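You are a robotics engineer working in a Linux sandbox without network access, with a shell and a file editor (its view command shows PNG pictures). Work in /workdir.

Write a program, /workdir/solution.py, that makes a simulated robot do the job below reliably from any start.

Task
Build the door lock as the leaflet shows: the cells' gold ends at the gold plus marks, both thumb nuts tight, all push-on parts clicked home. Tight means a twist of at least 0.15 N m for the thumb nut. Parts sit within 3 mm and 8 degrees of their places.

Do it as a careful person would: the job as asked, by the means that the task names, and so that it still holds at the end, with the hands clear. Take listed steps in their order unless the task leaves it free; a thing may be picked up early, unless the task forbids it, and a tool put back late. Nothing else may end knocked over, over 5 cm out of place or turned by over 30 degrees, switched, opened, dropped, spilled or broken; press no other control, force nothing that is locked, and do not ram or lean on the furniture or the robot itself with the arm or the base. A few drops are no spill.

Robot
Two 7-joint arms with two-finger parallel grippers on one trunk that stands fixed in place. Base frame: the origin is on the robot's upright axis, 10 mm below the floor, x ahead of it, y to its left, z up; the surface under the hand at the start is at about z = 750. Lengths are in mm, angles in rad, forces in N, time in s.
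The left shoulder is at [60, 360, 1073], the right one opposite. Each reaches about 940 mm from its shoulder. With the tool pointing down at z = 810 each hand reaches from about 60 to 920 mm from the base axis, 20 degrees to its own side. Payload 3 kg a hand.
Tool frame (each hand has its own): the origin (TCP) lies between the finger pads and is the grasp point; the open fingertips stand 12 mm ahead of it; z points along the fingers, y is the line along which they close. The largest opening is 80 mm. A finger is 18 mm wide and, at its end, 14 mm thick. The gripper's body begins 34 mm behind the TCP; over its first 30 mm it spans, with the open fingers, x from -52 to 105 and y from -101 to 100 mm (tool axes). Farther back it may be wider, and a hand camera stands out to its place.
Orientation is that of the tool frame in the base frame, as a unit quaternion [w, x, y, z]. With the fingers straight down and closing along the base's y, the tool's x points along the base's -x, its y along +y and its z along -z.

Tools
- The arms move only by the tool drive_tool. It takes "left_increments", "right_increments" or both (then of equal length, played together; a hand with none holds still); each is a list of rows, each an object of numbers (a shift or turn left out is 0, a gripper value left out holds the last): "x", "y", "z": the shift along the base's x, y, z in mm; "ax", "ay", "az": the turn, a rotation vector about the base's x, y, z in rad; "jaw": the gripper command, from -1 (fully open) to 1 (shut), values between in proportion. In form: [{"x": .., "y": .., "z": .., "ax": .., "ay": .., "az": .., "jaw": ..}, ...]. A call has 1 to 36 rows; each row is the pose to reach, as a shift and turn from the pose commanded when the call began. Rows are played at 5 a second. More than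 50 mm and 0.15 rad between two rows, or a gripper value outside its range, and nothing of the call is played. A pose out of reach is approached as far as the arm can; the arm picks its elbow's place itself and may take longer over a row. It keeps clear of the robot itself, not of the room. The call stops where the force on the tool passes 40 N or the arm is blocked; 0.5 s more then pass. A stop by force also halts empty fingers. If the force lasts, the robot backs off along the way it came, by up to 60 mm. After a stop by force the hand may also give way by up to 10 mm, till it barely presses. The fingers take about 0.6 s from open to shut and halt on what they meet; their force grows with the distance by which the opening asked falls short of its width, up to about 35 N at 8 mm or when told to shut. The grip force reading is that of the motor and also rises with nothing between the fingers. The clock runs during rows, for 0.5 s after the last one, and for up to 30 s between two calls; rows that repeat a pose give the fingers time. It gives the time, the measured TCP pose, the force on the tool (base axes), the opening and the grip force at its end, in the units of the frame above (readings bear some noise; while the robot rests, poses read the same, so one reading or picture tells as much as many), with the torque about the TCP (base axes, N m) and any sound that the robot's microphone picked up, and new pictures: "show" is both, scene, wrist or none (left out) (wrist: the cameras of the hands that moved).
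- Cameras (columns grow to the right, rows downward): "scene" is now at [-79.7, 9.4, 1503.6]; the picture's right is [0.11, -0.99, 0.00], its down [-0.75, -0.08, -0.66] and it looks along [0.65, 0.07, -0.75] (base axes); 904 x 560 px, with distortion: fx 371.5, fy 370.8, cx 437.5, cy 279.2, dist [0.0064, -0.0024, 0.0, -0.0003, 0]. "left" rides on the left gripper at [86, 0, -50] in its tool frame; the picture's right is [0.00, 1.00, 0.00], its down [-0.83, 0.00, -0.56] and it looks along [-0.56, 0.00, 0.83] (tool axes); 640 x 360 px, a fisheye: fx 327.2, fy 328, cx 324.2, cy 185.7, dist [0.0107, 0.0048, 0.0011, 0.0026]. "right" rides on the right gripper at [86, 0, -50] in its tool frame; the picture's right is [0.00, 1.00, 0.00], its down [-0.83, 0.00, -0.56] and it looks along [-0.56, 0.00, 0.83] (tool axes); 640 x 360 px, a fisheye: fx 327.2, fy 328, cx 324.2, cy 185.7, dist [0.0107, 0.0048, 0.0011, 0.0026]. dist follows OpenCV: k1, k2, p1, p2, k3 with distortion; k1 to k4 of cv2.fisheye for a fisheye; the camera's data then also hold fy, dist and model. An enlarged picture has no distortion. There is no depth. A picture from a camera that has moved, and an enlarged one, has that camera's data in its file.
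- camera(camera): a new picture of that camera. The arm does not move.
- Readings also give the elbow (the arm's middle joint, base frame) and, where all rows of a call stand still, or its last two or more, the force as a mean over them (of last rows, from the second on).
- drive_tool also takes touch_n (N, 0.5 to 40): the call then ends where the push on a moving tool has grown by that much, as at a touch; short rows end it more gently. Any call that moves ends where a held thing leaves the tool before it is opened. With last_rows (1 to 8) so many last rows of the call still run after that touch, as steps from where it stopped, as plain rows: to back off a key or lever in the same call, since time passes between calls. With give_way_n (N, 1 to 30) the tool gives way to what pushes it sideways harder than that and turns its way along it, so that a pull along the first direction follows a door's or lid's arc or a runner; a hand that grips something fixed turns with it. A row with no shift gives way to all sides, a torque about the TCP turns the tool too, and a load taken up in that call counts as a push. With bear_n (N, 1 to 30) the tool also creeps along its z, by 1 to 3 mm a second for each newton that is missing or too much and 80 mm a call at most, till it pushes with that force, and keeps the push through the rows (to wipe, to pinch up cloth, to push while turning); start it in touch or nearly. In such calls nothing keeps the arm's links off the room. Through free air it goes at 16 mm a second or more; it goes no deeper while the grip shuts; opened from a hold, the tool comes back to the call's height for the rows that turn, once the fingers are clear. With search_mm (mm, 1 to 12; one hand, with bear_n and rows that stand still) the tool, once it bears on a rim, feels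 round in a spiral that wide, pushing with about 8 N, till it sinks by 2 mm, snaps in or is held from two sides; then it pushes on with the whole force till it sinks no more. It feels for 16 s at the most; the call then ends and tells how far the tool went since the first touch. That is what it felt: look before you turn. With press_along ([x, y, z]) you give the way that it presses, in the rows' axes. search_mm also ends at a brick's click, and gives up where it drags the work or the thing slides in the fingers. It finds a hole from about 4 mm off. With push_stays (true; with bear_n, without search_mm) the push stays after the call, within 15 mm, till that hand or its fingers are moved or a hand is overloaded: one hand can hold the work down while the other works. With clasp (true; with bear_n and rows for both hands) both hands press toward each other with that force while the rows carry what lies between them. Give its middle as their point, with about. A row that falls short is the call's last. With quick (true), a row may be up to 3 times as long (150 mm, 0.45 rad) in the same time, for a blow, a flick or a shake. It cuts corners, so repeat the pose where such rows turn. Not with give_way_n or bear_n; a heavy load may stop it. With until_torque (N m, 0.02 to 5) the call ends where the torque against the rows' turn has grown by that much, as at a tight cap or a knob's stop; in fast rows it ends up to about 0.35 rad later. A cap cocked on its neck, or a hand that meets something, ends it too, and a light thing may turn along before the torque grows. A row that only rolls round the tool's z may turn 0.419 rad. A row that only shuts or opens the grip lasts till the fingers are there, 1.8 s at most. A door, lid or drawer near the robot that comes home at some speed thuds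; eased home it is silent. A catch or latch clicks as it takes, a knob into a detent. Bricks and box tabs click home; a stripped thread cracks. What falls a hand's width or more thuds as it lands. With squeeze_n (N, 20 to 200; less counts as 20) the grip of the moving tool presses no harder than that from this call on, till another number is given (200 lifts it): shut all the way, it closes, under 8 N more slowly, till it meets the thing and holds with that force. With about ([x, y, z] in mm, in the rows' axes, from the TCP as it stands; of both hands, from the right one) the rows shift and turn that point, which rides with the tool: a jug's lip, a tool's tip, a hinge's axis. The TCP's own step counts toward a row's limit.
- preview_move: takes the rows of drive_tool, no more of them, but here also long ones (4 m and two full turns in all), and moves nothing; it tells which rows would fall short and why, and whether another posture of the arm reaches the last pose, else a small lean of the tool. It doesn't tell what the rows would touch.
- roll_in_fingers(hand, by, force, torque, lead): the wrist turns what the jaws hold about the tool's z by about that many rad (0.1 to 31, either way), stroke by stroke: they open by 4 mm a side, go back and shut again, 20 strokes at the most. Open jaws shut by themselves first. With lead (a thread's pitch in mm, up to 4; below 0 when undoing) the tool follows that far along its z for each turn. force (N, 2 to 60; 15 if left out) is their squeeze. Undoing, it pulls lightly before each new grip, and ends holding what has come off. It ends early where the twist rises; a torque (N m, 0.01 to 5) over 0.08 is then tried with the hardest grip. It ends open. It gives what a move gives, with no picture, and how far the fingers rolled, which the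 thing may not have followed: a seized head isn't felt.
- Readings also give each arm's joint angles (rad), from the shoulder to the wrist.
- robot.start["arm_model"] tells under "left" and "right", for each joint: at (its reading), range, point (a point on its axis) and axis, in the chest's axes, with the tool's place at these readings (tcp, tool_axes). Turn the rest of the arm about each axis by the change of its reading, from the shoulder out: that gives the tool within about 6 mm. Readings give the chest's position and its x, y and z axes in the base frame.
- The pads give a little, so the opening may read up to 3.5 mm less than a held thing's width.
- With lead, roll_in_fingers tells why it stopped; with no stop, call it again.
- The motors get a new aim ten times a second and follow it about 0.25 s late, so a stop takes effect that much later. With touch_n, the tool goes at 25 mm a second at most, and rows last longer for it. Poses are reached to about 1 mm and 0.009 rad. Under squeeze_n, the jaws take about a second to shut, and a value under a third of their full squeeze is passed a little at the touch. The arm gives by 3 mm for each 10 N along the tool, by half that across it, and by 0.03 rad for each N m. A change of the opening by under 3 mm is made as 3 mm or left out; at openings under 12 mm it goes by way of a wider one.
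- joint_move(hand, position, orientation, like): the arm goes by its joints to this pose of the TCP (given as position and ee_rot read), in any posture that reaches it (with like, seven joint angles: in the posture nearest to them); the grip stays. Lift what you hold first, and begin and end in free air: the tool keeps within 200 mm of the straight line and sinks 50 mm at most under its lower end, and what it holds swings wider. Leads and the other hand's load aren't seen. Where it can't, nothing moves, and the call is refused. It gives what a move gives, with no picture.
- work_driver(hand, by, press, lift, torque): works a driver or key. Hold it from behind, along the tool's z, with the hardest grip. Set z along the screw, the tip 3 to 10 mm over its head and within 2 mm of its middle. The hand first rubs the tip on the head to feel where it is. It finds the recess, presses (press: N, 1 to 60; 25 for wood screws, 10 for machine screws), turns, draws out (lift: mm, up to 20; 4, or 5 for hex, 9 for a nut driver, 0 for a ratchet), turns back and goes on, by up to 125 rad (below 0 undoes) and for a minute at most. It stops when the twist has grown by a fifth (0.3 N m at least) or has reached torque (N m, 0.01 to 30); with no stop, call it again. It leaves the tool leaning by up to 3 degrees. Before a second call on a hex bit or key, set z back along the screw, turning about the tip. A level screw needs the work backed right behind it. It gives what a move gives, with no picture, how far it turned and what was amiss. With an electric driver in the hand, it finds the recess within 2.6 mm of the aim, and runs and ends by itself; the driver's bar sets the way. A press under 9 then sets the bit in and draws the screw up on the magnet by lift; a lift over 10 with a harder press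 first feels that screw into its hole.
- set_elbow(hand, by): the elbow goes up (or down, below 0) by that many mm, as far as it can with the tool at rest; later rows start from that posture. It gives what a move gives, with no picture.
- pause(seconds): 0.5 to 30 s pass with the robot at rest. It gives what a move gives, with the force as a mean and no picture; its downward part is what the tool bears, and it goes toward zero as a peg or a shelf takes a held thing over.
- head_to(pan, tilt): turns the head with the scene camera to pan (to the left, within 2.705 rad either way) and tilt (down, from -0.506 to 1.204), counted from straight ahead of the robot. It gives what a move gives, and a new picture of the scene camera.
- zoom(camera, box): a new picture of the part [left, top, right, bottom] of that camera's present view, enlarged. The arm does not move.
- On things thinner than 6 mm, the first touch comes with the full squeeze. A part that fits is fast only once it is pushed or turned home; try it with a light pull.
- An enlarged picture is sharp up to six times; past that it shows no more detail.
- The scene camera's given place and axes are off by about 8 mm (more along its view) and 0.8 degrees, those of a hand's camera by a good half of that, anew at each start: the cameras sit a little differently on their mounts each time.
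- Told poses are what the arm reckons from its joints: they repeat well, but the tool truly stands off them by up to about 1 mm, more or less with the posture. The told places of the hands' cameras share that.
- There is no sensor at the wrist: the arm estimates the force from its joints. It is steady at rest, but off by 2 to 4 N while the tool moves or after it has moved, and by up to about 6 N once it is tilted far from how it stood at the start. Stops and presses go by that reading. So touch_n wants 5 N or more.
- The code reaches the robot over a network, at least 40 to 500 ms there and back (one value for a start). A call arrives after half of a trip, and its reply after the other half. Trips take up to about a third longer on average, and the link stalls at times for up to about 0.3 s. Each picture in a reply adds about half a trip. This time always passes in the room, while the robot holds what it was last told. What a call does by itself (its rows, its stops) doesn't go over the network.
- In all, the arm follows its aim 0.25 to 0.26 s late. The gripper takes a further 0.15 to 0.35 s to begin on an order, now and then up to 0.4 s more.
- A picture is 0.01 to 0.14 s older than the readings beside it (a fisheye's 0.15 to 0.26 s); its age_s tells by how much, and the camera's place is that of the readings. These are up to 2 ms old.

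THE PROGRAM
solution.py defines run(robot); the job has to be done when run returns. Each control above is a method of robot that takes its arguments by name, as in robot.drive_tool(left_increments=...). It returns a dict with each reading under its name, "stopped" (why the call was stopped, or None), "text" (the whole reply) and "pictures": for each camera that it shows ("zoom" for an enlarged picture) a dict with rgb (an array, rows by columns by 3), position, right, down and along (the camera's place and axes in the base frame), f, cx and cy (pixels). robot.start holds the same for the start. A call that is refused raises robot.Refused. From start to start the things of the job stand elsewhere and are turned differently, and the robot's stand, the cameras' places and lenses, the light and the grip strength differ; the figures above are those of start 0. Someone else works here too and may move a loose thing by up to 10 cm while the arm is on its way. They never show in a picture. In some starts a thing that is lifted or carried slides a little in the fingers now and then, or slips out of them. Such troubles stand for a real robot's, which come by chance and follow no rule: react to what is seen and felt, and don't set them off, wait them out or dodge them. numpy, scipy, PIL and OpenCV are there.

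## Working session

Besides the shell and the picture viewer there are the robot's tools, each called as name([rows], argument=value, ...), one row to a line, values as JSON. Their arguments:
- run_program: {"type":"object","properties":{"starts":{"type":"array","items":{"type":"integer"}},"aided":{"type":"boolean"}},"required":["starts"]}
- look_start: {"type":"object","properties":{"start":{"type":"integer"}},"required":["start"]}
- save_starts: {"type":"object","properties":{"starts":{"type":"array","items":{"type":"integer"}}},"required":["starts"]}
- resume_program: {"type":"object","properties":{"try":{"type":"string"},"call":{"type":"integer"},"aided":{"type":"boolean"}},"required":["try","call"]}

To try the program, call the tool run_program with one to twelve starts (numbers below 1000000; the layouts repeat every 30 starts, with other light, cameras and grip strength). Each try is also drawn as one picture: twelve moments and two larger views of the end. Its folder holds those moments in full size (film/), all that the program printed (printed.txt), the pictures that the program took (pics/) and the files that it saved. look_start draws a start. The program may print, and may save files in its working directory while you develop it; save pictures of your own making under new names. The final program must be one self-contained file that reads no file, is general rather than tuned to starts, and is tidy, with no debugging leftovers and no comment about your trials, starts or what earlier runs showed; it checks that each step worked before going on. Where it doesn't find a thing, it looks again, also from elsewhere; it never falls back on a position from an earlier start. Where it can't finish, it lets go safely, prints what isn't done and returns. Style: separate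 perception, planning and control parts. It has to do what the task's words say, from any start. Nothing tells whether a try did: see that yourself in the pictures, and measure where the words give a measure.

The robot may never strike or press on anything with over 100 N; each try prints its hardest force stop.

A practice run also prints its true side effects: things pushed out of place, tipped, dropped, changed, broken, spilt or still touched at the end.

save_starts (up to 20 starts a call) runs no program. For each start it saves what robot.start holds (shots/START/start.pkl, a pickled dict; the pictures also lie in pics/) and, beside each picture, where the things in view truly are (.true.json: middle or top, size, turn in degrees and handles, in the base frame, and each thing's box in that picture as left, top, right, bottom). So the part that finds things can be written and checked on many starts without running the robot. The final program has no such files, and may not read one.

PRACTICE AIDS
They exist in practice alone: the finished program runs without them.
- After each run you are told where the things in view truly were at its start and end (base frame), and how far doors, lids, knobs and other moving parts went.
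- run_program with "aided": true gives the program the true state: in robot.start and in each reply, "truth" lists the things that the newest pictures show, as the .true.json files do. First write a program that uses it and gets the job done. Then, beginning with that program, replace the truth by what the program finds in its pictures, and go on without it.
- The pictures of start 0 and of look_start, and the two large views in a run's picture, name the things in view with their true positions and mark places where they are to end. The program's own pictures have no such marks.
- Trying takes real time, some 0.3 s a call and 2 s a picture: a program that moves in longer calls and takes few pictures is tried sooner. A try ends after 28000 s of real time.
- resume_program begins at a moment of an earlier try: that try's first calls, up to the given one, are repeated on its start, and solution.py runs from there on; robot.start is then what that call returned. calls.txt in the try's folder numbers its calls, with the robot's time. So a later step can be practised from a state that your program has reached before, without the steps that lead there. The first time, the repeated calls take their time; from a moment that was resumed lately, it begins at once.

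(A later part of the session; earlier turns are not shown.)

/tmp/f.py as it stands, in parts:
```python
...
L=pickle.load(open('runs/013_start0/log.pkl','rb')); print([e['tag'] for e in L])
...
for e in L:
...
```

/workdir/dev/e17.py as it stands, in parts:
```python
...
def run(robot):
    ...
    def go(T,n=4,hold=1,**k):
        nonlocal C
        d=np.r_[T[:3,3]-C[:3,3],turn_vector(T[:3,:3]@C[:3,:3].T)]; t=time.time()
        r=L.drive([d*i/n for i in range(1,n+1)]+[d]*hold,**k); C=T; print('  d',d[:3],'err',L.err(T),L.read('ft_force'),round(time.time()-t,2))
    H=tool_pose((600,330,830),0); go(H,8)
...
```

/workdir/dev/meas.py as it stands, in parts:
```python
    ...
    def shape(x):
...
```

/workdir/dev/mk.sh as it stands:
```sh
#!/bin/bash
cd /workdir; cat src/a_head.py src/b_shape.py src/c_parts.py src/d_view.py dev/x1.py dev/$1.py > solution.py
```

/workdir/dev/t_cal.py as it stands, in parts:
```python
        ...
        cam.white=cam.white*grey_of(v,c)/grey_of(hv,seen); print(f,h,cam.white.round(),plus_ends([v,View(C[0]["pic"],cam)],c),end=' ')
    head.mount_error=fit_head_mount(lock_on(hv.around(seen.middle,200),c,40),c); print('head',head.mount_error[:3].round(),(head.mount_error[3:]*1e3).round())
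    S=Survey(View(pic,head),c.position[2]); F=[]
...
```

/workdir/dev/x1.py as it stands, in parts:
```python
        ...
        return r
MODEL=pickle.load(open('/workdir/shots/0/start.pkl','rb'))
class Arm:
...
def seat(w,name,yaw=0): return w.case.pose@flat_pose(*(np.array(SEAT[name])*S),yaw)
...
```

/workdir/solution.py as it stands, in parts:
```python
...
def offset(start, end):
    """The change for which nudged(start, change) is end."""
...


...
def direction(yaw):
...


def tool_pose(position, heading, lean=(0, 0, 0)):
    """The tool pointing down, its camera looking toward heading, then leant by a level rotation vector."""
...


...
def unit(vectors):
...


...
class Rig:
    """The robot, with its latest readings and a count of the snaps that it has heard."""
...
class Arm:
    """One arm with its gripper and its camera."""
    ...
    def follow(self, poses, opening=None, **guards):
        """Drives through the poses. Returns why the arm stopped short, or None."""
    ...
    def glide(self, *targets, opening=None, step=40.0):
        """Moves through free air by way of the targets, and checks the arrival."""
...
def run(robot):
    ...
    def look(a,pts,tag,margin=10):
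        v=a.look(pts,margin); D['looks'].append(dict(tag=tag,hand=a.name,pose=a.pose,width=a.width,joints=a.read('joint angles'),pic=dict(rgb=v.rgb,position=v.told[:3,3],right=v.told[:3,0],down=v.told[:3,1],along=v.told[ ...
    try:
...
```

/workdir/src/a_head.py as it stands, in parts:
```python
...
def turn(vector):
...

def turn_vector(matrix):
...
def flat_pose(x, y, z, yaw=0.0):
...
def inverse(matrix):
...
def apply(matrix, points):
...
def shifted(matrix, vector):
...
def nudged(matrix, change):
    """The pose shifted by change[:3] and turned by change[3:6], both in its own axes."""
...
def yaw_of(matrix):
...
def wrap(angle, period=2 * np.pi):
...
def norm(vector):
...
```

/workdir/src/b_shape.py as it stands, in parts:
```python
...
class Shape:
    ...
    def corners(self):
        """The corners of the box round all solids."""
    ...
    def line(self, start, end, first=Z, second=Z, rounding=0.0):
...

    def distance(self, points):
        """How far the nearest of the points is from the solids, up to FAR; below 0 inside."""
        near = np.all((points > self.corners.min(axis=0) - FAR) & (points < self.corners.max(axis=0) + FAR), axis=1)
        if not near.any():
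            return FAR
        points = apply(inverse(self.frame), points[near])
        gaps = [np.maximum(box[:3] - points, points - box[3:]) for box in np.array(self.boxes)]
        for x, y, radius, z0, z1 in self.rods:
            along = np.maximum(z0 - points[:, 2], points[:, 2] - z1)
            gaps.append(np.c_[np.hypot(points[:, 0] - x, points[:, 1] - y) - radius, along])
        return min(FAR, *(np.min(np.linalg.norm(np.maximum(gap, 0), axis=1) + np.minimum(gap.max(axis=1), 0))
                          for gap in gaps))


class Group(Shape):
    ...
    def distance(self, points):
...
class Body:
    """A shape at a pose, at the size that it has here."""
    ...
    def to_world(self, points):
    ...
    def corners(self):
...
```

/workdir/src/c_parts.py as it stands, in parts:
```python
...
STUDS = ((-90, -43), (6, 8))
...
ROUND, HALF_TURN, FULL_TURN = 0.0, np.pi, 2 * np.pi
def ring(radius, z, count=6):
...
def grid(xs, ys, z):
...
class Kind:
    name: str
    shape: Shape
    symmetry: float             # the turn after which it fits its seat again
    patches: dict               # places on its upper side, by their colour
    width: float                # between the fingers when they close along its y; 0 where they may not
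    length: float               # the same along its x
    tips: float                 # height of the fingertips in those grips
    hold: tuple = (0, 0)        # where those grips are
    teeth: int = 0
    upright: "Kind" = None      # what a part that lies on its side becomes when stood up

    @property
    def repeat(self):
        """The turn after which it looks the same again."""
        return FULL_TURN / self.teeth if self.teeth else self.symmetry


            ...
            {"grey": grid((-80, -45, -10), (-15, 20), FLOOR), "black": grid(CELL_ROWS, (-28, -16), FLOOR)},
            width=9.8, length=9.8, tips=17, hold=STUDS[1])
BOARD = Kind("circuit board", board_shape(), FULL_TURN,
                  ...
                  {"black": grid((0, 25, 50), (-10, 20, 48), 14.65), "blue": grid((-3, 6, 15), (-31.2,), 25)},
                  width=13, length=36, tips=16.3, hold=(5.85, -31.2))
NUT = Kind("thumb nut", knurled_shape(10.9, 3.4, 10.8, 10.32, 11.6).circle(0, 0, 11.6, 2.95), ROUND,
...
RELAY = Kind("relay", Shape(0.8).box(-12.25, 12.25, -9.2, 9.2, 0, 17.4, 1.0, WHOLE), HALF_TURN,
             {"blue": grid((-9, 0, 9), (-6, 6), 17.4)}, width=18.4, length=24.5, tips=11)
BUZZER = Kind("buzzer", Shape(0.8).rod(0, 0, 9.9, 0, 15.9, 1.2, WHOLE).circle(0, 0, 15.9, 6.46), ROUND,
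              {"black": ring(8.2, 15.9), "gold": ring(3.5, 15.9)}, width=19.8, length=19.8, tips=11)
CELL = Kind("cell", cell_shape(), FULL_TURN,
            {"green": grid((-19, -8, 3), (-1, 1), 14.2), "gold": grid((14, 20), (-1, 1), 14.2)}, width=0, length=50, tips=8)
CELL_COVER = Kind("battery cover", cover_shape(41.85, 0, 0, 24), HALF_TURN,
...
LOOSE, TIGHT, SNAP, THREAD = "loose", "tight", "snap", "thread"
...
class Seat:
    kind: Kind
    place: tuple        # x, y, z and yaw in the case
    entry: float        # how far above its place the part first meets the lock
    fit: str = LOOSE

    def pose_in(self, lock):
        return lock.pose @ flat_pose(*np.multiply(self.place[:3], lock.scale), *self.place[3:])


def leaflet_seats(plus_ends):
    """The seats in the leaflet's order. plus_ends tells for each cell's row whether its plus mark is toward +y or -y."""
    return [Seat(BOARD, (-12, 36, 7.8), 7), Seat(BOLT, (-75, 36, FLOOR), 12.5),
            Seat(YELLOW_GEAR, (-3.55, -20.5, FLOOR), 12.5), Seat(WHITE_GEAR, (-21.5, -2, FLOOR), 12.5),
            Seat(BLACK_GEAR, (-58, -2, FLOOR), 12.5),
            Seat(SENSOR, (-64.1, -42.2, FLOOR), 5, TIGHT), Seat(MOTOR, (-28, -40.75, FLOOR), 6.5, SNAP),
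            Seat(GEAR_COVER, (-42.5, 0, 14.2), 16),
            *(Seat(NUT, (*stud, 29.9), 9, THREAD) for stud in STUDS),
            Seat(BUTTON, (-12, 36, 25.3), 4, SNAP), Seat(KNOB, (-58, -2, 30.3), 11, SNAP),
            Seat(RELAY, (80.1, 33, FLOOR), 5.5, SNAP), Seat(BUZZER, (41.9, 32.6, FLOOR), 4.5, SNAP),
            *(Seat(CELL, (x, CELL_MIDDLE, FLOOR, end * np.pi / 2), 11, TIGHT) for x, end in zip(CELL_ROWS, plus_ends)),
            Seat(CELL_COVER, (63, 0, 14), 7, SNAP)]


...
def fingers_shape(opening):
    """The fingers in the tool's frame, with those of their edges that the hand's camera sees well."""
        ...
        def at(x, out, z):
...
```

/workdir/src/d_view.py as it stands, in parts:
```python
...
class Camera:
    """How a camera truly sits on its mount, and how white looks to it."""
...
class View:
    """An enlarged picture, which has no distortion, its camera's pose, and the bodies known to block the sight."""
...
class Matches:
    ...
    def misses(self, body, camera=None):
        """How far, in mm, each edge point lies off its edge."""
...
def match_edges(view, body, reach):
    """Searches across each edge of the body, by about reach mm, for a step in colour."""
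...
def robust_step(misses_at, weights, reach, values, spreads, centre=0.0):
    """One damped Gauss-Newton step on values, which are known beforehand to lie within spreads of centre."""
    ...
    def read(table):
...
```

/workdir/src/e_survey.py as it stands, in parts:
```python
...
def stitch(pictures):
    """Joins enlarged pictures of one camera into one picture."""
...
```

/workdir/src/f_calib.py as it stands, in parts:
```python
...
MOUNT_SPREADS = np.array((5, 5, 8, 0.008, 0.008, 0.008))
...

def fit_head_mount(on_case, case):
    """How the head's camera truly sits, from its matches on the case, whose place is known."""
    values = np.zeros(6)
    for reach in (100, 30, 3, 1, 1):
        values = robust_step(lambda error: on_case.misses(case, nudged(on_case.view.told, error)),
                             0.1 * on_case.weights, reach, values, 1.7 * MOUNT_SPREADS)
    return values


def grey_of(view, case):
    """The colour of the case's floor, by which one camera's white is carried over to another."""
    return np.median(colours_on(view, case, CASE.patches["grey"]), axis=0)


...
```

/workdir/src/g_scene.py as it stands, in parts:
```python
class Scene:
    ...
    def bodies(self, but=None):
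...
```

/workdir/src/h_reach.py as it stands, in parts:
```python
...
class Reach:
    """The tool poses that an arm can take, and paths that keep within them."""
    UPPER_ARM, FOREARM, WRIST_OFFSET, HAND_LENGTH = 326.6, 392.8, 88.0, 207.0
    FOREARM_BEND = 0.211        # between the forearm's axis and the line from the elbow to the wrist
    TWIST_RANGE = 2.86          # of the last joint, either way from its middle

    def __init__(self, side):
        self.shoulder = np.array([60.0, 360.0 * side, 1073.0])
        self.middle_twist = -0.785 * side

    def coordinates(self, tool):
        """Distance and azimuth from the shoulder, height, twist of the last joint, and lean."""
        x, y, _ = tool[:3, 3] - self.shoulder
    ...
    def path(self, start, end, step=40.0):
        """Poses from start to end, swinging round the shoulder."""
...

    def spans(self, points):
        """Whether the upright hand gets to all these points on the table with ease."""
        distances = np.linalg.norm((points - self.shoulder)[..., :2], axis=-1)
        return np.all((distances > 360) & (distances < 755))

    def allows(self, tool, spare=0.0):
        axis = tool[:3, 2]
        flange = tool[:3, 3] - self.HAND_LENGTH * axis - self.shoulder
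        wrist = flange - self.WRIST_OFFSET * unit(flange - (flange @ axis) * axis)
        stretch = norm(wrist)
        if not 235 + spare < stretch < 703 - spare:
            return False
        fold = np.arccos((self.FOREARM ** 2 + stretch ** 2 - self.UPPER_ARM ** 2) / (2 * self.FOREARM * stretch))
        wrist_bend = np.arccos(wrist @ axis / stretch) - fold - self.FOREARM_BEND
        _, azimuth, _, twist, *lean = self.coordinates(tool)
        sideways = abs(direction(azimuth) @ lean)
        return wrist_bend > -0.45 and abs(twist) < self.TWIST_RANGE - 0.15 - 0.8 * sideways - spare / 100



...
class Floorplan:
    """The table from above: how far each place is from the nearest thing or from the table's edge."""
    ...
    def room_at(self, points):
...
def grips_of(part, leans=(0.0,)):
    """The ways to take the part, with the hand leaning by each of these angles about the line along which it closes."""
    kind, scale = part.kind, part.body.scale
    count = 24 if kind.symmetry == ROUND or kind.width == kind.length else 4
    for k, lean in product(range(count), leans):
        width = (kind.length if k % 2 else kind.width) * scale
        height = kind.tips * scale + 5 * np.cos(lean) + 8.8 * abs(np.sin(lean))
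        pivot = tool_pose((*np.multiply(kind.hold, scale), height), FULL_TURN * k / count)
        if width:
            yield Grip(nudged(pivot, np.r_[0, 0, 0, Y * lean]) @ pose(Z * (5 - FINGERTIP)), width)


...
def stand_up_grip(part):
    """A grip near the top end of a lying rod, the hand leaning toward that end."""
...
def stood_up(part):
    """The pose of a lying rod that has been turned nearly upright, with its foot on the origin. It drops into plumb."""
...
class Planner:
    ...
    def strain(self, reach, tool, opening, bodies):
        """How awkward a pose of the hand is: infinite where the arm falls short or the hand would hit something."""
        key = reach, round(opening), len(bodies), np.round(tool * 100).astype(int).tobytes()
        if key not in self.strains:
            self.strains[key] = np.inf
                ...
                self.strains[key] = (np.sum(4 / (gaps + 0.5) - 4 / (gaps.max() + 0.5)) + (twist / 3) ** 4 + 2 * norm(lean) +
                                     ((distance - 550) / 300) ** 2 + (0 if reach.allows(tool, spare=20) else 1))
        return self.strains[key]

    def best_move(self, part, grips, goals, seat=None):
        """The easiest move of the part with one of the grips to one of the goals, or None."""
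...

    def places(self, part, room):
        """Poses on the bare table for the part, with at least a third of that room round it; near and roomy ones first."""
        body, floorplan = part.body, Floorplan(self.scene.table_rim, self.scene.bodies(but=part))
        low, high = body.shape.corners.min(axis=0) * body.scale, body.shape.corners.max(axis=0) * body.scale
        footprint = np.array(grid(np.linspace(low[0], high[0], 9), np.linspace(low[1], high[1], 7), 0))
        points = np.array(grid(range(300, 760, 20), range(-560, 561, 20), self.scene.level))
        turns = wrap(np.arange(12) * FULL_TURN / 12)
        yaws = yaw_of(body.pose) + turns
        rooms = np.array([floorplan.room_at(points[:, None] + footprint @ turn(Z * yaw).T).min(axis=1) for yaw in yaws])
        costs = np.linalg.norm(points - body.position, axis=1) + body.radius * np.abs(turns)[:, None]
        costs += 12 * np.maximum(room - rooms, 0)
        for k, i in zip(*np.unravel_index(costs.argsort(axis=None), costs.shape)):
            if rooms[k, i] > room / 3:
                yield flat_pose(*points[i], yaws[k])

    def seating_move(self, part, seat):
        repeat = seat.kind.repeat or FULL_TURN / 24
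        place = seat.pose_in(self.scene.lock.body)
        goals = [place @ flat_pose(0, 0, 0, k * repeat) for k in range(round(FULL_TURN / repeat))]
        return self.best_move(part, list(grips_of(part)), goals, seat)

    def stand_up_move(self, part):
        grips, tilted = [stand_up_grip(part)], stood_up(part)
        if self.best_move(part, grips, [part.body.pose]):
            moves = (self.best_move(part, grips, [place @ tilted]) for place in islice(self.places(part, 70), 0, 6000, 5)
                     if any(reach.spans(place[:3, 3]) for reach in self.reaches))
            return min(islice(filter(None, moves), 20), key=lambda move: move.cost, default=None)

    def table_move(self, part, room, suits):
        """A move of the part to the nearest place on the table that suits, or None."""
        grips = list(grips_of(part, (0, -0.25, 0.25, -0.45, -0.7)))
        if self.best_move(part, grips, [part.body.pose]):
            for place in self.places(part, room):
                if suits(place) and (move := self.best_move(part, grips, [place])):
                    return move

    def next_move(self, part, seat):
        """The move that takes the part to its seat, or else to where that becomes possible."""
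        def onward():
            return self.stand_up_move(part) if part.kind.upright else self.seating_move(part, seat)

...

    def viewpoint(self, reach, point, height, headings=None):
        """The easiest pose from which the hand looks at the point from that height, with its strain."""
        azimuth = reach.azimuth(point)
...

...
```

```bash
cd /workdir && python - <<'E'
def sub(path, old, new):
    s=open(path).read(); assert old in s, (path, old); open(path,'w').write(s.replace(old,new,1))
p='src/c_parts.py'
sub(p,'width=18.4, length=24.5, tips=11)','width=18.4, length=24.5, tips=11.4)')
sub(p,'width=19.8, length=19.8, tips=11)','width=19.8, length=19.8, tips=11.4)')
sub(p,'''    fit: str = LOOSE
''','''    fit: str = LOOSE
    short: float = 0    # by how much the fingers that hold it have to stay short of its place
''')
sub(p,'11, TIGHT) for x, end','11, TIGHT, 4) for x, end')
p='src/f_calib.py'
s=open(p).read()
i=s.index('def fit_head_mount'); j=s.index('def grey_of')
s=s[:i]+'''def fit_head_mount(view, seen, case):
    """How the head's camera truly sits, from where it saw the case and where that is known to be."""
    matches, values = match_edges(view, seen, 1.0), np.zeros(6)
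    for reach in (100, 30, 3, 1, 1):
        values = robust_step(lambda error: matches.misses(case, nudged(view.told, error)),
                             0.1 * matches.weights, reach, values, 1.7 * MOUNT_SPREADS)
    return values


'''+s[j:]
open(p,'w').write(s)
p='src/h_reach.py'
sub(p,'''    def spans(self, points):
        """Whether the upright hand gets to all these points on the table with ease."""
        distances = np.linalg.norm((points - self.shoulder)[..., :2], axis=-1)
        return np.all((distances > 360) & (distances < 755))
''','''    def distance(self, points):
        return np.linalg.norm((points - self.shoulder)[..., :2], axis=-1)

    def spans(self, points, spare=0.0):
        """Which of these points on the table the upright hand gets to."""
        return np.abs(self.distance(points) - self.EASY_DISTANCE) < 215 - spare
''')
sub(p,'''    TWIST_RANGE = 2.86 ''','''    EASY_DISTANCE = 555.0       # of the hand from the shoulder, seen from above
    TWIST_RANGE = 2.86 ''')
sub(p,'((distance - 550) / 300) ** 2 + (0 if reach.allows(tool, spare=20) else 1))','((distance - reach.EASY_DISTANCE) / 300) ** 2 + (not reach.allows(tool, spare=20)))')
s=open(p).read()
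i=s.index('    def places(self'); j=s.index('    def viewpoint(')
s=s[:i]+'''    def places(self, part, room):
        """Poses for the part on the bare table, within reach; near ones with that much room round them come first."""
        body, floorplan = part.body, Floorplan(self.scene.table_rim, self.scene.bodies(but=part))
        low, high = body.shape.corners.min(axis=0) * body.scale, body.shape.corners.max(axis=0) * body.scale
        footprint = np.array(grid(np.linspace(low[0], high[0], 9), np.linspace(low[1], high[1], 7), 0))
        points = np.array(grid(range(280, 760, 20), range(-600, 601, 20), self.scene.level))
        points = points[np.any([reach.spans(points, 40) for reach in self.reaches], axis=0)]
        turns = wrap(np.arange(1 if part.kind.symmetry == ROUND else 12) * FULL_TURN / 12)
        yaws = yaw_of(body.pose) + turns
        rooms = np.array([floorplan.room_at(points[:, None] + footprint @ turn(Z * yaw).T).min(axis=1) for yaw in yaws])
        costs = np.linalg.norm(points - body.position, axis=1) + body.radius * np.abs(turns)[:, None]
        costs += 12 * np.maximum(room - rooms, 0)
        for k, i in zip(*np.unravel_index(costs.argsort(axis=None), costs.shape)):
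            if rooms[k, i] > room / 3:
                yield flat_pose(*points[i], yaws[k])

    def seating_move(self, part, seat):
        repeat = seat.kind.repeat or FULL_TURN / 24
        place = seat.pose_in(self.scene.lock.body)
        goals = [place @ flat_pose(0, 0, seat.short, k * repeat) for k in range(round(FULL_TURN / repeat))]
        return self.best_move(part, list(grips_of(part)), goals, seat)

    def stand_up_move(self, part):
        grips, tilted = [stand_up_grip(part)], stood_up(part)
        if self.best_move(part, grips, [part.body.pose]):
            moves = (self.best_move(part, grips, [place @ tilted]) for place in islice(self.places(part, 70), 0, 6000, 7))
            return min(islice(filter(None, moves), 40), key=lambda move: move.cost, default=None)

    def table_move(self, part, places):
        """A move of the part to the first of the places that it can be taken to, or None."""
        grips = list(grips_of(part, (0, 0.25, -0.25, 0.45, 0.7)))
        if self.best_move(part, grips, [part.body.pose]):
            return next(filter(None, (self.best_move(part, grips, [place]) for place in islice(places, 200))), None)

    def next_move(self, part, seat):
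        """The move that takes the part to its seat, or else to where that becomes possible."""
        def onward_from(place):
            body, part.body = part.body, part.body.at(place)
            move = self.stand_up_move(part) if part.kind.upright else self.seating_move(part, seat)
            part.body = body
            return move

        places = list(self.places(part, 60))
        places = places[:60] + places[60::len(places) // 150 * 2 + 1]
        return onward_from(part.body.pose) or self.table_move(part, filter(onward_from, places))

    def lock_move(self):
        """A move of the lock to where both arms can work on it, or failing that one of them; None if it is there."""
        lock = self.scene.lock
        for enough in (all, any):
            def suits(place, spare=20):
                seats = lock.body.at(place).to_world([seat.place[:3] for seat in self.scene.seats])
                sweep = (seats[:, None] + ring(100 + spare, 20, 16)).reshape(-1, 3)
                return (enough(reach.spans(seats, spare).all() for reach in self.reaches) and
                        all(wall.distance(sweep) >= FAR for wall in self.scene.leaflet))

            if suits(lock.body.pose, spare=0):
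                return None
            if move := self.table_move(lock, filter(suits, self.places(lock, 45))):
                return move

'''+s[j:]
open(p,'w').write(s)
E
sed -i 's|seen=Body(CASE.shape,\*pickle.load(open(f+./case.pkl.,.rb.)));|seen=S.find([CASE],(0.92, 0.96, 1, 1.04, 1.08))[0].body;|; s|fit_head_mount(lock_on(hv.around(seen.middle,200),c,40),c)|fit_head_mount(hv,seen,c)|' dev/t_cal.py
export OMP_NUM_THREADS=1; (python dev/t_cal.py runs/023_start[0-4] > /tmp/c1.txt 2>&1 & python dev/t_cal.py runs/023_start[5-9] > /tmp/c2.txt 2>&1; wait); cat /tmp/c1.txt /tmp/c2.txt | grep " n "
(timeout 400 python -u dev/t_plan.py runs/023_start[0-4] > /tmp/c1.txt 2>&1 & timeout 400 python -u dev/t_plan.py runs/023_start[5-9] > /tmp/c2.txt 2>&1; wait); cat /tmp/c1.txt /tmp/c2.txt | sed -E 's/ [a-z ]+:[LR][0-9]( |$)/ /g; s/ [a-z ]+:[LR][0-9]( |$)/ /g;s/ [a-z ]+:[LR][0-9]( |$)/ /g'
```

```text
   n 20 err [1 1 0 1 0 2 1 1 2 1 1 2 1 0 1 3]
   n 20 err [1 1 0 0 1 2 1 3 2 3 3 1 1 1 0 2]
   n 20 err [0 5 2 4 3 1 1 2 1 2 1 5 4 5 4 4]
   n 20 err [0 2 1 3 1 2 1 2 3 3 3 2 2 1 1 2]
   n 20 err [1 0 1 1 2 1 1 3 2 3 3 2 0 1 1 2]
   n 20 err [0 1 1 1 0 2 2 2 3 2 3 1 1 1 2 3]
   n 20 err [1 1 1 1 0 0 0 3 2 3 3 1 1 1 1 1]
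   n 20 err [1 1 4 2 1 4 3 3 3 3 3 3 1 2 2 2]
   n 20 err [1 1 2 1 1 2 2 1 2 1 2 2 1 1 1 1]
   n 20 err [1 3 2 1 1 2 2 2 2 3 2 2 2 1 0 2]
_start0 lying :L3[lean 0.00 [747. 345.]->[740. 340.]] lying :L4[lean 0.44 [740. 340.]->[703. 467.]] gear c:L4[lean 0.25 [788.   0.]->[740. 220.]] FAIL cell[ 679. -182.  751.] FAIL cell[ 676. -278.  751.] 
_start1 case:R1[lean 0.00 [ 714. -107.]->[480. 160.]] white :L2[lean 0.25 [792.  28.]->[720.  60.]] lying :L4[lean 0.25 [835. 279.]->[740. 280.]] lying :L5[lean 0.44 [740. 280.]->[623. 306.]] gear c:L6[lean 0.70 [851. 165.]->[740. 160.]] FAIL cell[ 644. -211.  737.] FAIL cell[ 643. -313.  737.] 
_start2 case:L1[lean 0.00 [731. 100.]->[440. 100.]] deadbo:L2[lean 0.00 [563. 327.]->[540. 340.]] black :L6[lean 0.70 [863.  56.]->[740. 100.]] lying :L2[lean 0.00 [557. 257.]->[560. 260.]] lying :L5[lean 0.44 [560. 260.]->[603. 247.]] relay:R2 FAIL cell[ 656. -102.  742.] FAIL cell[643. -73. 742.] FAIL battery cover[904. -89. 742.]
_start3 case:L1[lean 0.00 [639.  54.]->[560.  40.]] white :L5[lean 0.45 [880. 179.]->[740. 180.]] lying :L2[lean 0.00 [665. 384.]->[660. 380.]] lying :L5[lean 0.44 [660. 380.]->[634. 316.]] FAIL knob[ 908. -144.  741.] relay:R2[lean 0.25 [ 825. -168.]->[ 740. -300.]] FAIL cell[ 730. -172.  741.] FAIL cell[ 743. -204.  741.] batter:L6[lean 0.70 [828.  28.]->[740. 240.]] 
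_start4 case:R1[lean 0.00 [ 604. -144.]->[ 500. -120.]] black :L3[lean 0.25 [874. 302.]->[740. 300.]] lying :R5[lean 0.44 [540. 123.]->[446.  75.]] gear c:L5[lean 0.45 [809.  74.]->[740. 100.]] FAIL cell[ 638. -275.  731.] FAIL cell[ 637. -337.  731.] 
_start5 case:L2[lean 0.25 [755.  -8.]->[620.  20.]] lying :L4[lean 0.44 [497. 408.]->[502. 408.]] motor:L2[lean 0.25 [827. 105.]->[740. 120.]] gear c:L3[lean 0.25 [818. 408.]->[740. 400.]] FAIL button[ 937. -285.  749.] FAIL relay[ 882. -109.  749.] FAIL cell[ 722. -154.  749.] FAIL cell[ 721. -224.  749.] 
_start6 case:L1[lean 0.00 [782. 172.]->[460. -60.]] lying :L5[lean 0.44 [499. 241.]->[561. 248.]] thumb :L5[lean 0.45 [799.  13.]->[720.  80.]] FAIL cell[756. -53. 737.] FAIL cell[ 771. -151.  737.] batter:R8[lean 0.70 [879. -98.]->[720. 100.]] 
_start7 case:L1[lean 0.00 [736. 183.]->[ 540. -140.]] lying :L5[lean 0.44 [415. 261.]->[505. 286.]] relay:R2 FAIL cell[730. -67. 736.] FAIL cell[753.  23. 736.] 
_start8 case:L1[lean 0.00 [688. 148.]->[440. -60.]] yellow:L5[lean 0.70 [906. 362.]->[740. 540.]] white :L3[lean 0.45 [851. 193.]->[740. 160.]] lying :L5[lean 0.25 [864. 340.]->[740. 460.]] lying :L5[lean 0.44 [740. 460.]->[572. 442.]] relay:L2 FAIL cell[ 611. -130.  732.] FAIL cell[606. -99. 732.] FAIL cell[ 619. -192.  732.] 
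_start9 deadbo:L7[lean 0.70 [894. 310.]->[740. 440.]] yellow:R3[lean 0.25 [779. -44.]->[700.  80.]] white :L2[lean 0.25 [792.  46.]->[740. 100.]] lying :R5[lean 0.44 [527. 221.]->[379.  93.]] knob:R3[lean 0.25 [ 821. -170.]->[ 600. -200.]] FAIL cell[ 715. -164.  745.] FAIL cell[ 696. -263.  745.] 
```

```bash
cd /workdir && python - <<'E'
def sub(path, old, new):
    s=open(path).read(); assert old in s, (path, old); open(path,'w').write(s.replace(old,new,1))
p='src/c_parts.py'
sub(p,'hold: tuple = (0, 0)        # where those grips are','holds: tuple = ((0, 0),)    # where those grips may be')
sub(p,'hold=STUDS[1])','holds=STUDS[1:])')
sub(p,'hold=(5.85, -31.2))','holds=((5.85, -31.2),))')
sub(p,'14.2)}, width=0, length=50, tips=8)','14.2)},\n            width=0, length=50, tips=8, holds=((0, 0), (0, -3.5), (0, 3.5)))')
p='src/h_reach.py'
sub(p,'for k, lean in product(range(count), leans):','for hold, k, lean in product(kind.holds, range(count), leans):')
sub(p,'np.multiply(kind.hold, scale)','np.multiply(hold, scale)')
E
cat > dev/mk.sh <<'E'
#!/bin/bash
# mk.sh [devfile...] : solution.py = src + dev files
cd /workdir; cat src/*.py > solution.py; for f in "$@"; do cat dev/$f.py >> solution.py; done
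E
cat > dev/r1.py <<'E'
def run(robot):
    rig=Rig(robot); L,R=[Arm(rig,n) for n in ('left','right')]
    print([(j['range']) for j in robot.start['arm_model']['left']['joints']] if 'joints' in robot.start['arm_model']['left'] else robot.start['arm_model']['left'].keys())
    for a in (L,R): a.glide(a.rest,opening=80)
    r=L.reach
    def stretch(tool):
        axis = tool[:3, 2]; flange = tool[:3, 3] - r.HAND_LENGTH * axis - r.shoulder
        wrist = flange - r.WRIST_OFFSET * unit(flange - (flange @ axis) * axis); s=norm(wrist)
        fold = np.arccos(min(1,(r.FOREARM ** 2 + s ** 2 - r.UPPER_ARM ** 2) / (2 * r.FOREARM * s)))
        return s,np.arccos(wrist @ axis / s) - fold - r.FOREARM_BEND
    az=0.15
    def T(d,lean,off,z=830): return nudged(tool_pose(np.r_[(r.shoulder+d*direction(az))[:2],z],az+np.pi+off),np.r_[0,0,0,Y*lean])
    for lean,off in ((0,0),(.45,0),(.7,0),(.7,.8),(.9,0)):
        L.glide(T(700,lean,off)); out=[]
        for s in (695,703,709,713,716,719):
            d=min(np.arange(700,1000),key=lambda d:abs(stretch(T(d,lean,off))[0]-s)); P=r.path(L.aim,T(d,lean,off)); L.follow(P+P[-1:]*2); m=offset(L.aim,L.pose)
            out.append((s,int(d),round(norm(m[:3]),1),round(norm(m[3:])*1000),round(L.read('joint angles')[3],2),int(norm(L.read('ft_force'))))); L.aim=L.pose
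        print(lean,off,str(out).replace('np.float64',''))
    L.glide(T(600,0,0,900))
    for d in (450,650):
        out=[]
        for off in np.r_[np.arange(0,5.1,.5)]:
            t=T(d,.94,off,880); P=r.path(L.aim,t); st=L.follow(P+P[-1:]*2); m=offset(t,L.pose)
            out.append((float(off),round(float(r.coordinates(t)[3]),1),round(float(stretch(t)[1]),2),bool(r.allows(t)),round(norm(m[:3])),round(norm(m[3:])*1000),L.read('joint angles')[4:].round(1).tolist())); L.aim=L.pose
        print(d,*out,sep='\n  ')
        for t in (T(550,0,5,950),T(550,0,0,950)): L.follow(r.path(L.aim,t)); L.aim=L.pose
E
dev/mk.sh r1
```

```text
(no output)
```

run_program(starts=[0])

```text
start 0: the program crashed; ended at 0 s after 0 calls; force stops 0; side effects: none; picture: runs/024_start0/film.png
truly, at the start (base frame, mm): door lock case middle [573.0, 105.0, 768.0], turned -66.0 degrees; steel deadbolt middle [707.0, 404.0, 759.0], turned 76.0 degrees; black spindle gear middle [807.0, 176.0, 767.0], turned 141.0 degrees; white drive gear middle [685.0, 266.0, 758.0], turned -77.0 degrees; yellow worm gear middle [790.0, 269.0, 758.0], turned -149.0 degrees; green circuit board middle [526.0, 430.0, 755.0], turned 6.0 degrees; gear cover middle [788.0, 0.0, 761.0], turned -114.0 degrees; penlight cell middle [678.0, -182.0, 760.0], turned -92.0 degrees; penlight cell middle [677.0, -214.0, 760.0], turned -92.0 degrees; penlight cell middle [676.0, -246.0, 760.0], turned -92.0 degrees; penlight cell middle [675.0, -278.0, 760.0], turned -92.0 degrees; small motor middle [514.0, 277.0, 757.0], turned -116.0 degrees; red heat sensor middle [747.0, 346.0, 755.0], turned -23.0 degrees; thumb nut middle [524.0, -30.0, 755.0], turned 90.0 degrees; thumb nut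 middle [404.0, -231.0, 755.0], turned -156.0 degrees; bronze knob middle [541.0, -398.0, 757.0], turned -139.0 degrees
truly, at the end (base frame, mm): door lock case middle [573.0, 105.0, 768.0], turned -66.0 degrees; steel deadbolt middle [707.0, 404.0, 759.0], turned 76.0 degrees; black spindle gear middle [807.0, 176.0, 767.0], turned 141.0 degrees; white drive gear middle [685.0, 266.0, 758.0], turned -77.0 degrees; yellow worm gear middle [790.0, 269.0, 758.0], turned -149.0 degrees; green circuit board middle [526.0, 430.0, 755.0], turned 6.0 degrees; gear cover middle [788.0, 0.0, 761.0], turned -114.0 degrees; penlight cell middle [678.0, -182.0, 760.0], turned -92.0 degrees; penlight cell middle [677.0, -214.0, 760.0], turned -92.0 degrees; penlight cell middle [676.0, -246.0, 760.0], turned -92.0 degrees; penlight cell middle [675.0, -278.0, 760.0], turned -92.0 degrees; small motor middle [514.0, 277.0, 757.0], turned -116.0 degrees; red heat sensor middle [747.0, 346.0, 755.0], turned -23.0 degrees; thumb nut middle [524.0, -30.0, 755.0], turned 90.0 degrees; thumb nut middle [404.0, -231.0, 755.0], turned -156.0 degrees; bronze knob middle [541.0, -398.0, 757.0], turned -139.0 degrees
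Traceback (most recent call last):
  File "solution.py", line 1477, in run
    rig=Rig(robot); L,R=[Arm(rig,n) for n in ('left','right')]
                         ~~~^^^^^^^
  File "solution.py", line 1417, in __init__
    self.mount = inverse(self.pose) @ View(self.lens).told
                                      ~~~~^^^^^^^^^^^
TypeError: View.__init__() missing 1 required positional argument: 'camera'
```

```bash
cd /workdir && cat > src/m_control.py <<'E'

# =====================================================================================
# Control
# =====================================================================================

class Setback(Exception):
    """A step did not go as planned; the job looks again and takes it up anew."""


class Rig:
    """The robot, with its latest readings and a count of the snaps that it has heard."""

    def __init__(self, robot):
        self.robot, self.reading, self.snaps = robot, robot.start, 0

    def move(self, control, **arguments):
        try:
            self.reading = getattr(self.robot, control)(**arguments)
        except self.robot.Refused as refusal:
            raise Setback(f"a move was refused: {refusal}")
        sounds = [line for line in self.reading["text"].splitlines() if line.startswith("heard")]
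        self.snaps += any("snap" in line or "click" in line for line in sounds)
        return self.reading

    def zoom(self, camera, box):
        return self.robot.zoom(camera=camera, box=[float(edge) for edge in box])["pictures"]["zoom"]


class Head:
    def __init__(self, rig):
        self.rig, self.camera = rig, Camera()

    def look(self, pan, tilt):
        """A view of the whole table, joined from enlarged pictures."""
        lens = self.rig.move("head_to", pan=pan, tilt=tilt)["pictures"]["scene"]
        columns = lens["cx"] + lens["f"] * np.linspace(-0.94, 0.94, 5)
        rows = lens["cy"] + lens["f"] * np.linspace(-0.27, 0.33, 3)
        boxes = [(left - 3, top - 2, right + 3, bottom + 2)
                 for left, right in zip(columns, columns[1:]) for top, bottom in zip(rows, rows[1:])]
        return View(stitch([self.rig.zoom("scene", box) for box in boxes]), self.camera)


class Arm:
    """One arm with its gripper and its camera."""
    STIFFNESS = 2.7         # N for each mm by which the aim lies below what the tool presses on
    SIDE_GIVE = 0.15        # mm by which the arm gives to a side force of 1 N

    def __init__(self, rig, name):
        self.rig, self.name = rig, name
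        side = 1 if name == "left" else -1
        self.reach, self.camera = Reach(side), Camera()
        self.rest = tool_pose((420, 500 * side, 1120), 0.0)
        self.aim = self.pose        # the pose last commanded, from which rows count
        self.lens = rig.reading["pictures"][name]
        self.mount = inverse(self.pose) @ View(self.lens, self.camera).told

    def read(self, name):
        return np.array(self.rig.reading[f"{self.name}_{name}"], float)

    @property
    def pose(self):
        return pose(self.read("position"), Rotation.from_quat(np.roll(self.read("ee_rot"), -1)).as_matrix())

    @property
    def width(self):
        return float(self.read("width"))

    @property
    def fingers(self):
        return Body(fingers_shape(self.width), self.pose)

    def look(self, points, margin=10):
        """An enlarged view round the points."""
        local = apply(inverse(nudged(self.pose @ self.mount, self.camera.mount_error)), points)
        angle = np.arctan2(np.linalg.norm(local[:, :2], axis=1), local[:, 2])
        pixels = (self.lens["cx"], self.lens["cy"]) + self.lens["f"] * angle[:, None] * unit(local[:, :2])
        size = np.array(self.lens["rgb"].shape[1::-1])
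        low, high = np.clip(pixels.min(axis=0), 0, size), np.clip(pixels.max(axis=0), 0, size)
        half = np.clip((high - low) / 2 + margin, 50, (230, size[1] / 2 - 1))
        middle = np.clip((low + high) / 2, half, size - half)
        return View(self.rig.zoom(self.name, np.r_[middle - half, middle + half]), self.camera, [self.fingers])

    def _drive(self, changes, opening=None, **guards):
        """Plays shifts and turns from the aim. Returns why the arm stopped short, or None."""
        jaw = {} if opening is None else {"jaw": float(np.clip(1 - opening / 40, -1, 1))}
        rows = [dict(zip(("x", "y", "z", "ax", "ay", "az"), change.tolist()), **jaw) for change in changes]
        stopped = self.rig.move("drive_tool", **{f"{self.name}_increments": rows}, **guards)["stopped"]
        last = changes[-1]
        self.aim = self.pose if stopped else pose(self.aim[:3, 3] + last[:3], turn(last[3:]) @ self.aim[:3, :3])
        return stopped

    def follow(self, poses, opening=None, **guards):
        for first in range(0, len(poses), 21):
            changes = [np.r_[target[:3, 3] - self.aim[:3, 3], turn_vector(target @ inverse(self.aim))]
                       for target in poses[first:first + 21]]
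            if stopped := self._drive(changes, opening, **guards):
                return stopped

    def glide(self, *targets, opening=None, step=40.0, **guards):
        """Moves through free air by way of the targets, and checks the arrival."""
        for _ in range(3):
            legs = [self.reach.path(start, end, step) for start, end in zip((self.aim, *targets), targets)]
            poses = [point for leg in legs for point in leg + leg[-1:]]
            if stopped := self.follow(poses or [self.aim], opening, **guards):
                raise Setback(f"the {self.name} arm was stopped: {stopped}")
            miss = offset(self.aim, self.pose)
            if norm(miss[:3]) < 1.5 and norm(miss[3:]) < 0.02:
                return
            self.aim, targets = self.pose, targets[-1:]
        raise Setback(f"the {self.name} arm fell short of its aim")

    def rise(self, height, step=20.0):
        self.glide(shifted(self.aim, Z * height), step=step)

    def open(self, opening):
        self._drive([np.zeros(6)], opening)

    def shut(self):
        self.open(0)
        return self.width

    def lower(self, depth):
        """Goes down slowly till it touches something. Returns whether it did."""
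        return bool(self.follow([shifted(self.aim, -Z * step) for step in np.arange(1, depth + 1)], touch_n=7))

    def press(self, force):
        """Presses down harder by steps, giving way to the side, till the force is reached or something snaps."""
        at_rest, snaps = self.read("ft_force"), self.rig.snaps
        for _ in range(9):
            push = self.read("ft_force") - at_rest
            if self.rig.snaps > snaps or push[2] > force - 1.5:
                break
            step = np.r_[self.SIDE_GIVE * push[:2], -min(3, (force - push[2]) / self.STIFFNESS)]
            if self.follow([shifted(self.aim, step)]):
                break

    def ease(self):
        """Takes the push off."""
        self.follow([self.pose])

    def roll(self, angle, rise=0.0):
        """Turns the hand about the upright through the TCP."""
        shares = np.linspace(0, 1, int(abs(angle) / 0.39) + 2)[1:]
        if stopped := self._drive([np.r_[Z * rise, Z * angle] * share for share in shares]):
            raise Setback(f"the {self.name} arm was stopped: {stopped}")

E
dev/mk.sh r1
```

```text
(no output)
```

run_program(starts=[0])

```text
start 0: the program crashed; ended at 57 s after 34 calls; force stops 0; side effects: none; picture: runs/025_start0/film.png
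truly, at the start (base frame, mm): door lock case middle [573.0, 105.0, 768.0], turned -66.0 degrees; steel deadbolt middle [707.0, 404.0, 759.0], turned 76.0 degrees; black spindle gear middle [807.0, 176.0, 767.0], turned 141.0 degrees; white drive gear middle [685.0, 266.0, 758.0], turned -77.0 degrees; yellow worm gear middle [790.0, 269.0, 758.0], turned -149.0 degrees; green circuit board middle [526.0, 430.0, 755.0], turned 6.0 degrees; gear cover middle [788.0, 0.0, 761.0], turned -114.0 degrees; penlight cell middle [678.0, -182.0, 760.0], turned -92.0 degrees; penlight cell middle [677.0, -214.0, 760.0], turned -92.0 degrees; penlight cell middle [676.0, -246.0, 760.0], turned -92.0 degrees; penlight cell middle [675.0, -278.0, 760.0], turned -92.0 degrees; small motor middle [514.0, 277.0, 757.0], turned -116.0 degrees; red heat sensor middle [747.0, 346.0, 755.0], turned -23.0 degrees; thumb nut middle [524.0, -30.0, 755.0], turned 90.0 degrees; thumb nut middle [404.0, -231.0, 755.0], turned -156.0 degrees; bronze knob middle [541.0, -398.0, 757.0], turned -139.0 degrees
truly, at the end (base frame, mm): door lock case middle [573.0, 105.0, 768.0], turned -66.0 degrees; steel deadbolt middle [707.0, 404.0, 759.0], turned 76.0 degrees; black spindle gear middle [807.0, 176.0, 767.0], turned 141.0 degrees; white drive gear middle [685.0, 266.0, 758.0], turned -77.0 degrees; yellow worm gear middle [790.0, 269.0, 758.0], turned -149.0 degrees; green circuit board middle [526.0, 430.0, 755.0], turned 6.0 degrees; gear cover middle [788.0, 0.0, 761.0], turned -114.0 degrees; penlight cell middle [678.0, -182.0, 760.0], turned -92.0 degrees; penlight cell middle [677.0, -214.0, 760.0], turned -92.0 degrees; penlight cell middle [676.0, -246.0, 760.0], turned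 -92.0 degrees; penlight cell middle [675.0, -278.0, 760.0], turned -92.0 degrees; small motor middle [514.0, 277.0, 757.0], turned -116.0 degrees; red heat sensor middle [747.0, 346.0, 755.0], turned -23.0 degrees; thumb nut middle [524.0, -30.0, 755.0], turned 90.0 degrees; thumb nut middle [404.0, -231.0, 755.0], turned -156.0 degrees; bronze knob middle [541.0, -398.0, 757.0], turned -139.0 degrees
dict_keys(['at', 'range', 'point', 'axis', 'slides', 'tcp', 'tool_axes'])
0 0 [(695, 782, 0.7, 3, (0.99), 0), (703, 790, 1.1, 3, (0.91), 2), (709, 796, 0.8, 11, (0.81), 0), (713, 800, 0.5, 3, (0.74), 1), (716, 803, 0.6, 3, (0.65), 1), (719, 806, 0.4, 3, (0.53), 2)]
0.45 0 [(695, 858, 0.9, 3, (0.99), 2), (703, 866, 0.5, 3, (0.89), 2), (709, 872, 0.3, 3, (0.8), 4), (713, 876, 0.4, 7, (0.74), 2), (716, 879, 0.5, 2, (0.66), 3), (719, 882, 0.8, 2, (0.55), 2)]
0.7 0 [(695, 881, 1.5, 3, (0.98), 4), (703, 889, 0.9, 3, (0.91), 5), (709, 895, 0.4, 3, (0.82), 5), (713, 900, 0.7, 5, (0.72), 3), (716, 903, 0.9, 3, (0.67), 4), (719, 906, 0.5, 3, (0.44), 4)]
0.7 0.8 [(695, 854, 0.5, 8, (0.98), 4), (703, 862, 0.5, 4, (0.89), 4), (709, 868, 0.6, 4, (0.81), 4), (713, 872, 0.4, 9, (0.72), 4), (716, 875, 0.7, 6, (0.67), 4), (719, 878, 1.4, 6, (0.55), 4)]
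Traceback (most recent call last):
  File "solution.py", line 1542, in run
    L.glide(T(700,lean,off)); out=[]
    ~~~~~~~^^^^^^^^^^^^^^^^^
  File "solution.py", line 1492, in glide
    raise Setback(f"the {self.name} arm fell short of its aim")
<run_path>.Setback: the left arm fell short of its aim
```

```bash
cd /workdir && sed -i 's/< stretch < 703 - spare/< stretch < 717 - spare/; s/EASY_DISTANCE = 555.0 /EASY_DISTANCE = 560.0 /; s/< 215 - spare/< 220 - spare/' src/h_reach.py && python - <<'E'
import pickle
m=pickle.load(open('/workdir/shots/0/start.pkl','rb'))['arm_model']; print(m['left']['range'],m['right']['range'])
s=open('/workdir/dev/r1.py').read()
i=s.index('    for lean,off in ((0,0)'); j=s.index('    L.glide(T(600,0,0,900))')
s=s[:i]+s[j:]
s=s.replace("    print([(j['range'])","    #print([(j['range'])").replace('for d in (450,650):','for d,le in ((450,.94),(650,.94),(560,.6)):').replace('T(d,.94,off,880)','T(d,le,off,850)').replace('np.arange(0,5.1,.5)','np.arange(0,5.1,.62)').replace('(float(off),','(round(float(off),1),')
open('/workdir/dev/r1.py','w').write(s)
E
dev/mk.sh r1
```

```text
[[-2.86234, 2.86234], [-1.72788, 1.72788], [-2.86234, 2.86234], [0.10472, 3.03687], [-2.86234, 2.86234], [-0.57596, 3.12414], [-3.64774, 2.07694]] [[-2.86234, 2.86234], [-1.72788, 1.72788], [-2.86234, 2.86234], [0.10472, 3.03687], [-2.86234, 2.86234], [-0.57596, 3.12414], [-3.64774, 2.07694]]
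```

run_program(starts=[0])

```text
start 0: the program ran to its end; ended at 97 s after 45 calls; force stops 0; side effects: none; picture: runs/026_start0/film.png
truly, at the start (base frame, mm): door lock case middle [573.0, 105.0, 768.0], turned -66.0 degrees; steel deadbolt middle [707.0, 404.0, 759.0], turned 76.0 degrees; black spindle gear middle [807.0, 176.0, 767.0], turned 141.0 degrees; white drive gear middle [685.0, 266.0, 758.0], turned -77.0 degrees; yellow worm gear middle [790.0, 269.0, 758.0], turned -149.0 degrees; green circuit board middle [526.0, 430.0, 755.0], turned 6.0 degrees; gear cover middle [788.0, 0.0, 761.0], turned -114.0 degrees; penlight cell middle [678.0, -182.0, 760.0], turned -92.0 degrees; penlight cell middle [677.0, -214.0, 760.0], turned -92.0 degrees; penlight cell middle [676.0, -246.0, 760.0], turned -92.0 degrees; penlight cell middle [675.0, -278.0, 760.0], turned -92.0 degrees; small motor middle [514.0, 277.0, 757.0], turned -116.0 degrees; red heat sensor middle [747.0, 346.0, 755.0], turned -23.0 degrees; thumb nut middle [524.0, -30.0, 755.0], turned 90.0 degrees; thumb nut middle [404.0, -231.0, 755.0], turned -156.0 degrees; bronze knob middle [541.0, -398.0, 757.0], turned -139.0 degrees
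truly, at the end (base frame, mm): door lock case middle [573.0, 105.0, 768.0], turned -66.0 degrees; steel deadbolt middle [707.0, 404.0, 759.0], turned 76.0 degrees; black spindle gear middle [807.0, 176.0, 767.0], turned 141.0 degrees; white drive gear middle [685.0, 266.0, 758.0], turned -77.0 degrees; yellow worm gear middle [790.0, 269.0, 758.0], turned -149.0 degrees; green circuit board middle [526.0, 430.0, 755.0], turned 6.0 degrees; gear cover middle [788.0, 0.0, 761.0], turned -114.0 degrees; penlight cell middle [678.0, -182.0, 760.0], turned -92.0 degrees; penlight cell middle [677.0, -214.0, 760.0], turned -92.0 degrees; penlight cell middle [676.0, -246.0, 760.0], turned -92.0 degrees; penlight cell middle [675.0, -278.0, 760.0], turned -92.0 degrees; small motor middle [514.0, 277.0, 757.0], turned -116.0 degrees; red heat sensor middle [747.0, 346.0, 755.0], turned -23.0 degrees; thumb nut middle [524.0, -30.0, 755.0], turned 90.0 degrees; thumb nut middle [404.0, -231.0, 755.0], turned -156.0 degrees; bronze knob middle [541.0, -398.0, 757.0], turned -139.0 degrees
450
  (0.0, -2.4, -1.16, False, 0, 1, [-2.9, 0.8, -1.3])
  (0.6, -1.7, -0.5, False, 1, 5, [-2.4, 1.5, -0.9])
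  (1.2, -1.1, 0.33, True, 1, 10, [-2.0, 2.0, -0.6])
  (1.9, -0.5, 0.98, True, 1, 7, [-1.6, 2.2, -0.1])
  (2.5, 0.1, 1.45, True, 1, 4, [-1.2, 2.3, 0.3])
  (3.1, 0.7, 1.65, True, 1, 2, [-0.9, 2.1, 0.7])
  (3.7, 1.4, 1.5, True, 1, 5, [-0.7, 1.7, 1.1])
  (4.3, 2.0, 1.06, True, 0, 2, [-0.6, 1.2, 1.4])
  (5.0, 2.6, 0.43, False, 0, 7, [-0.7, 0.5, 1.8])
650
  (0.0, -2.4, -0.73, False, 1, 6, [-2.6, 0.7, -1.6])
  (0.6, -1.7, -0.24, True, 1, 5, [-2.4, 1.4, -1.2])
  (1.2, -1.1, 0.53, True, 1, 8, [-2.1, 1.9, -0.9])
  (1.9, -0.5, 1.29, True, 1, 3, [-1.9, 2.2, -0.6])
  (2.5, 0.1, 2.1, False, 1, 62, [-1.7, 2.3, -0.5])
  (3.1, 0.7, 2.26, False, 3, 665, [-1.7, 2.3, -0.5])
  (3.7, 1.4, 2.13, False, 3, 819, [-1.4, 2.3, -0.0])
  (4.3, 2.0, 1.39, True, 18, 158, [-2.0, 2.2, 1.1])
  (5.0, 2.6, 0.64, False, 29, 642, [-2.0, 2.1, 1.2])
560
  (0.0, -2.4, -0.38, True, 118, 1951, [-2.0, 2.1, 1.2])
  (0.6, -1.7, -0.12, True, 102, 3083, [-1.8, 2.2, 0.8])
  (1.2, -1.1, 0.4, True, 79, 1987, [-1.8, 2.3, 0.2])
  (1.9, -0.5, 0.9, True, 79, 1392, [-1.8, 2.3, 0.2])
  (2.5, 0.1, 1.28, True, 79, 813, [-1.8, 2.3, 0.2])
  (3.1, 0.7, 1.44, True, 79, 420, [-1.8, 2.3, 0.2])
  (3.7, 1.4, 1.32, True, 80, 660, [-1.7, 2.3, 0.2])
  (4.3, 2.0, 0.96, True, 79, 1199, [-1.7, 2.3, 0.2])
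  (5.0, 2.6, 0.47, False, 80, 1777, [-1.7, 2.3, 0.2])
```

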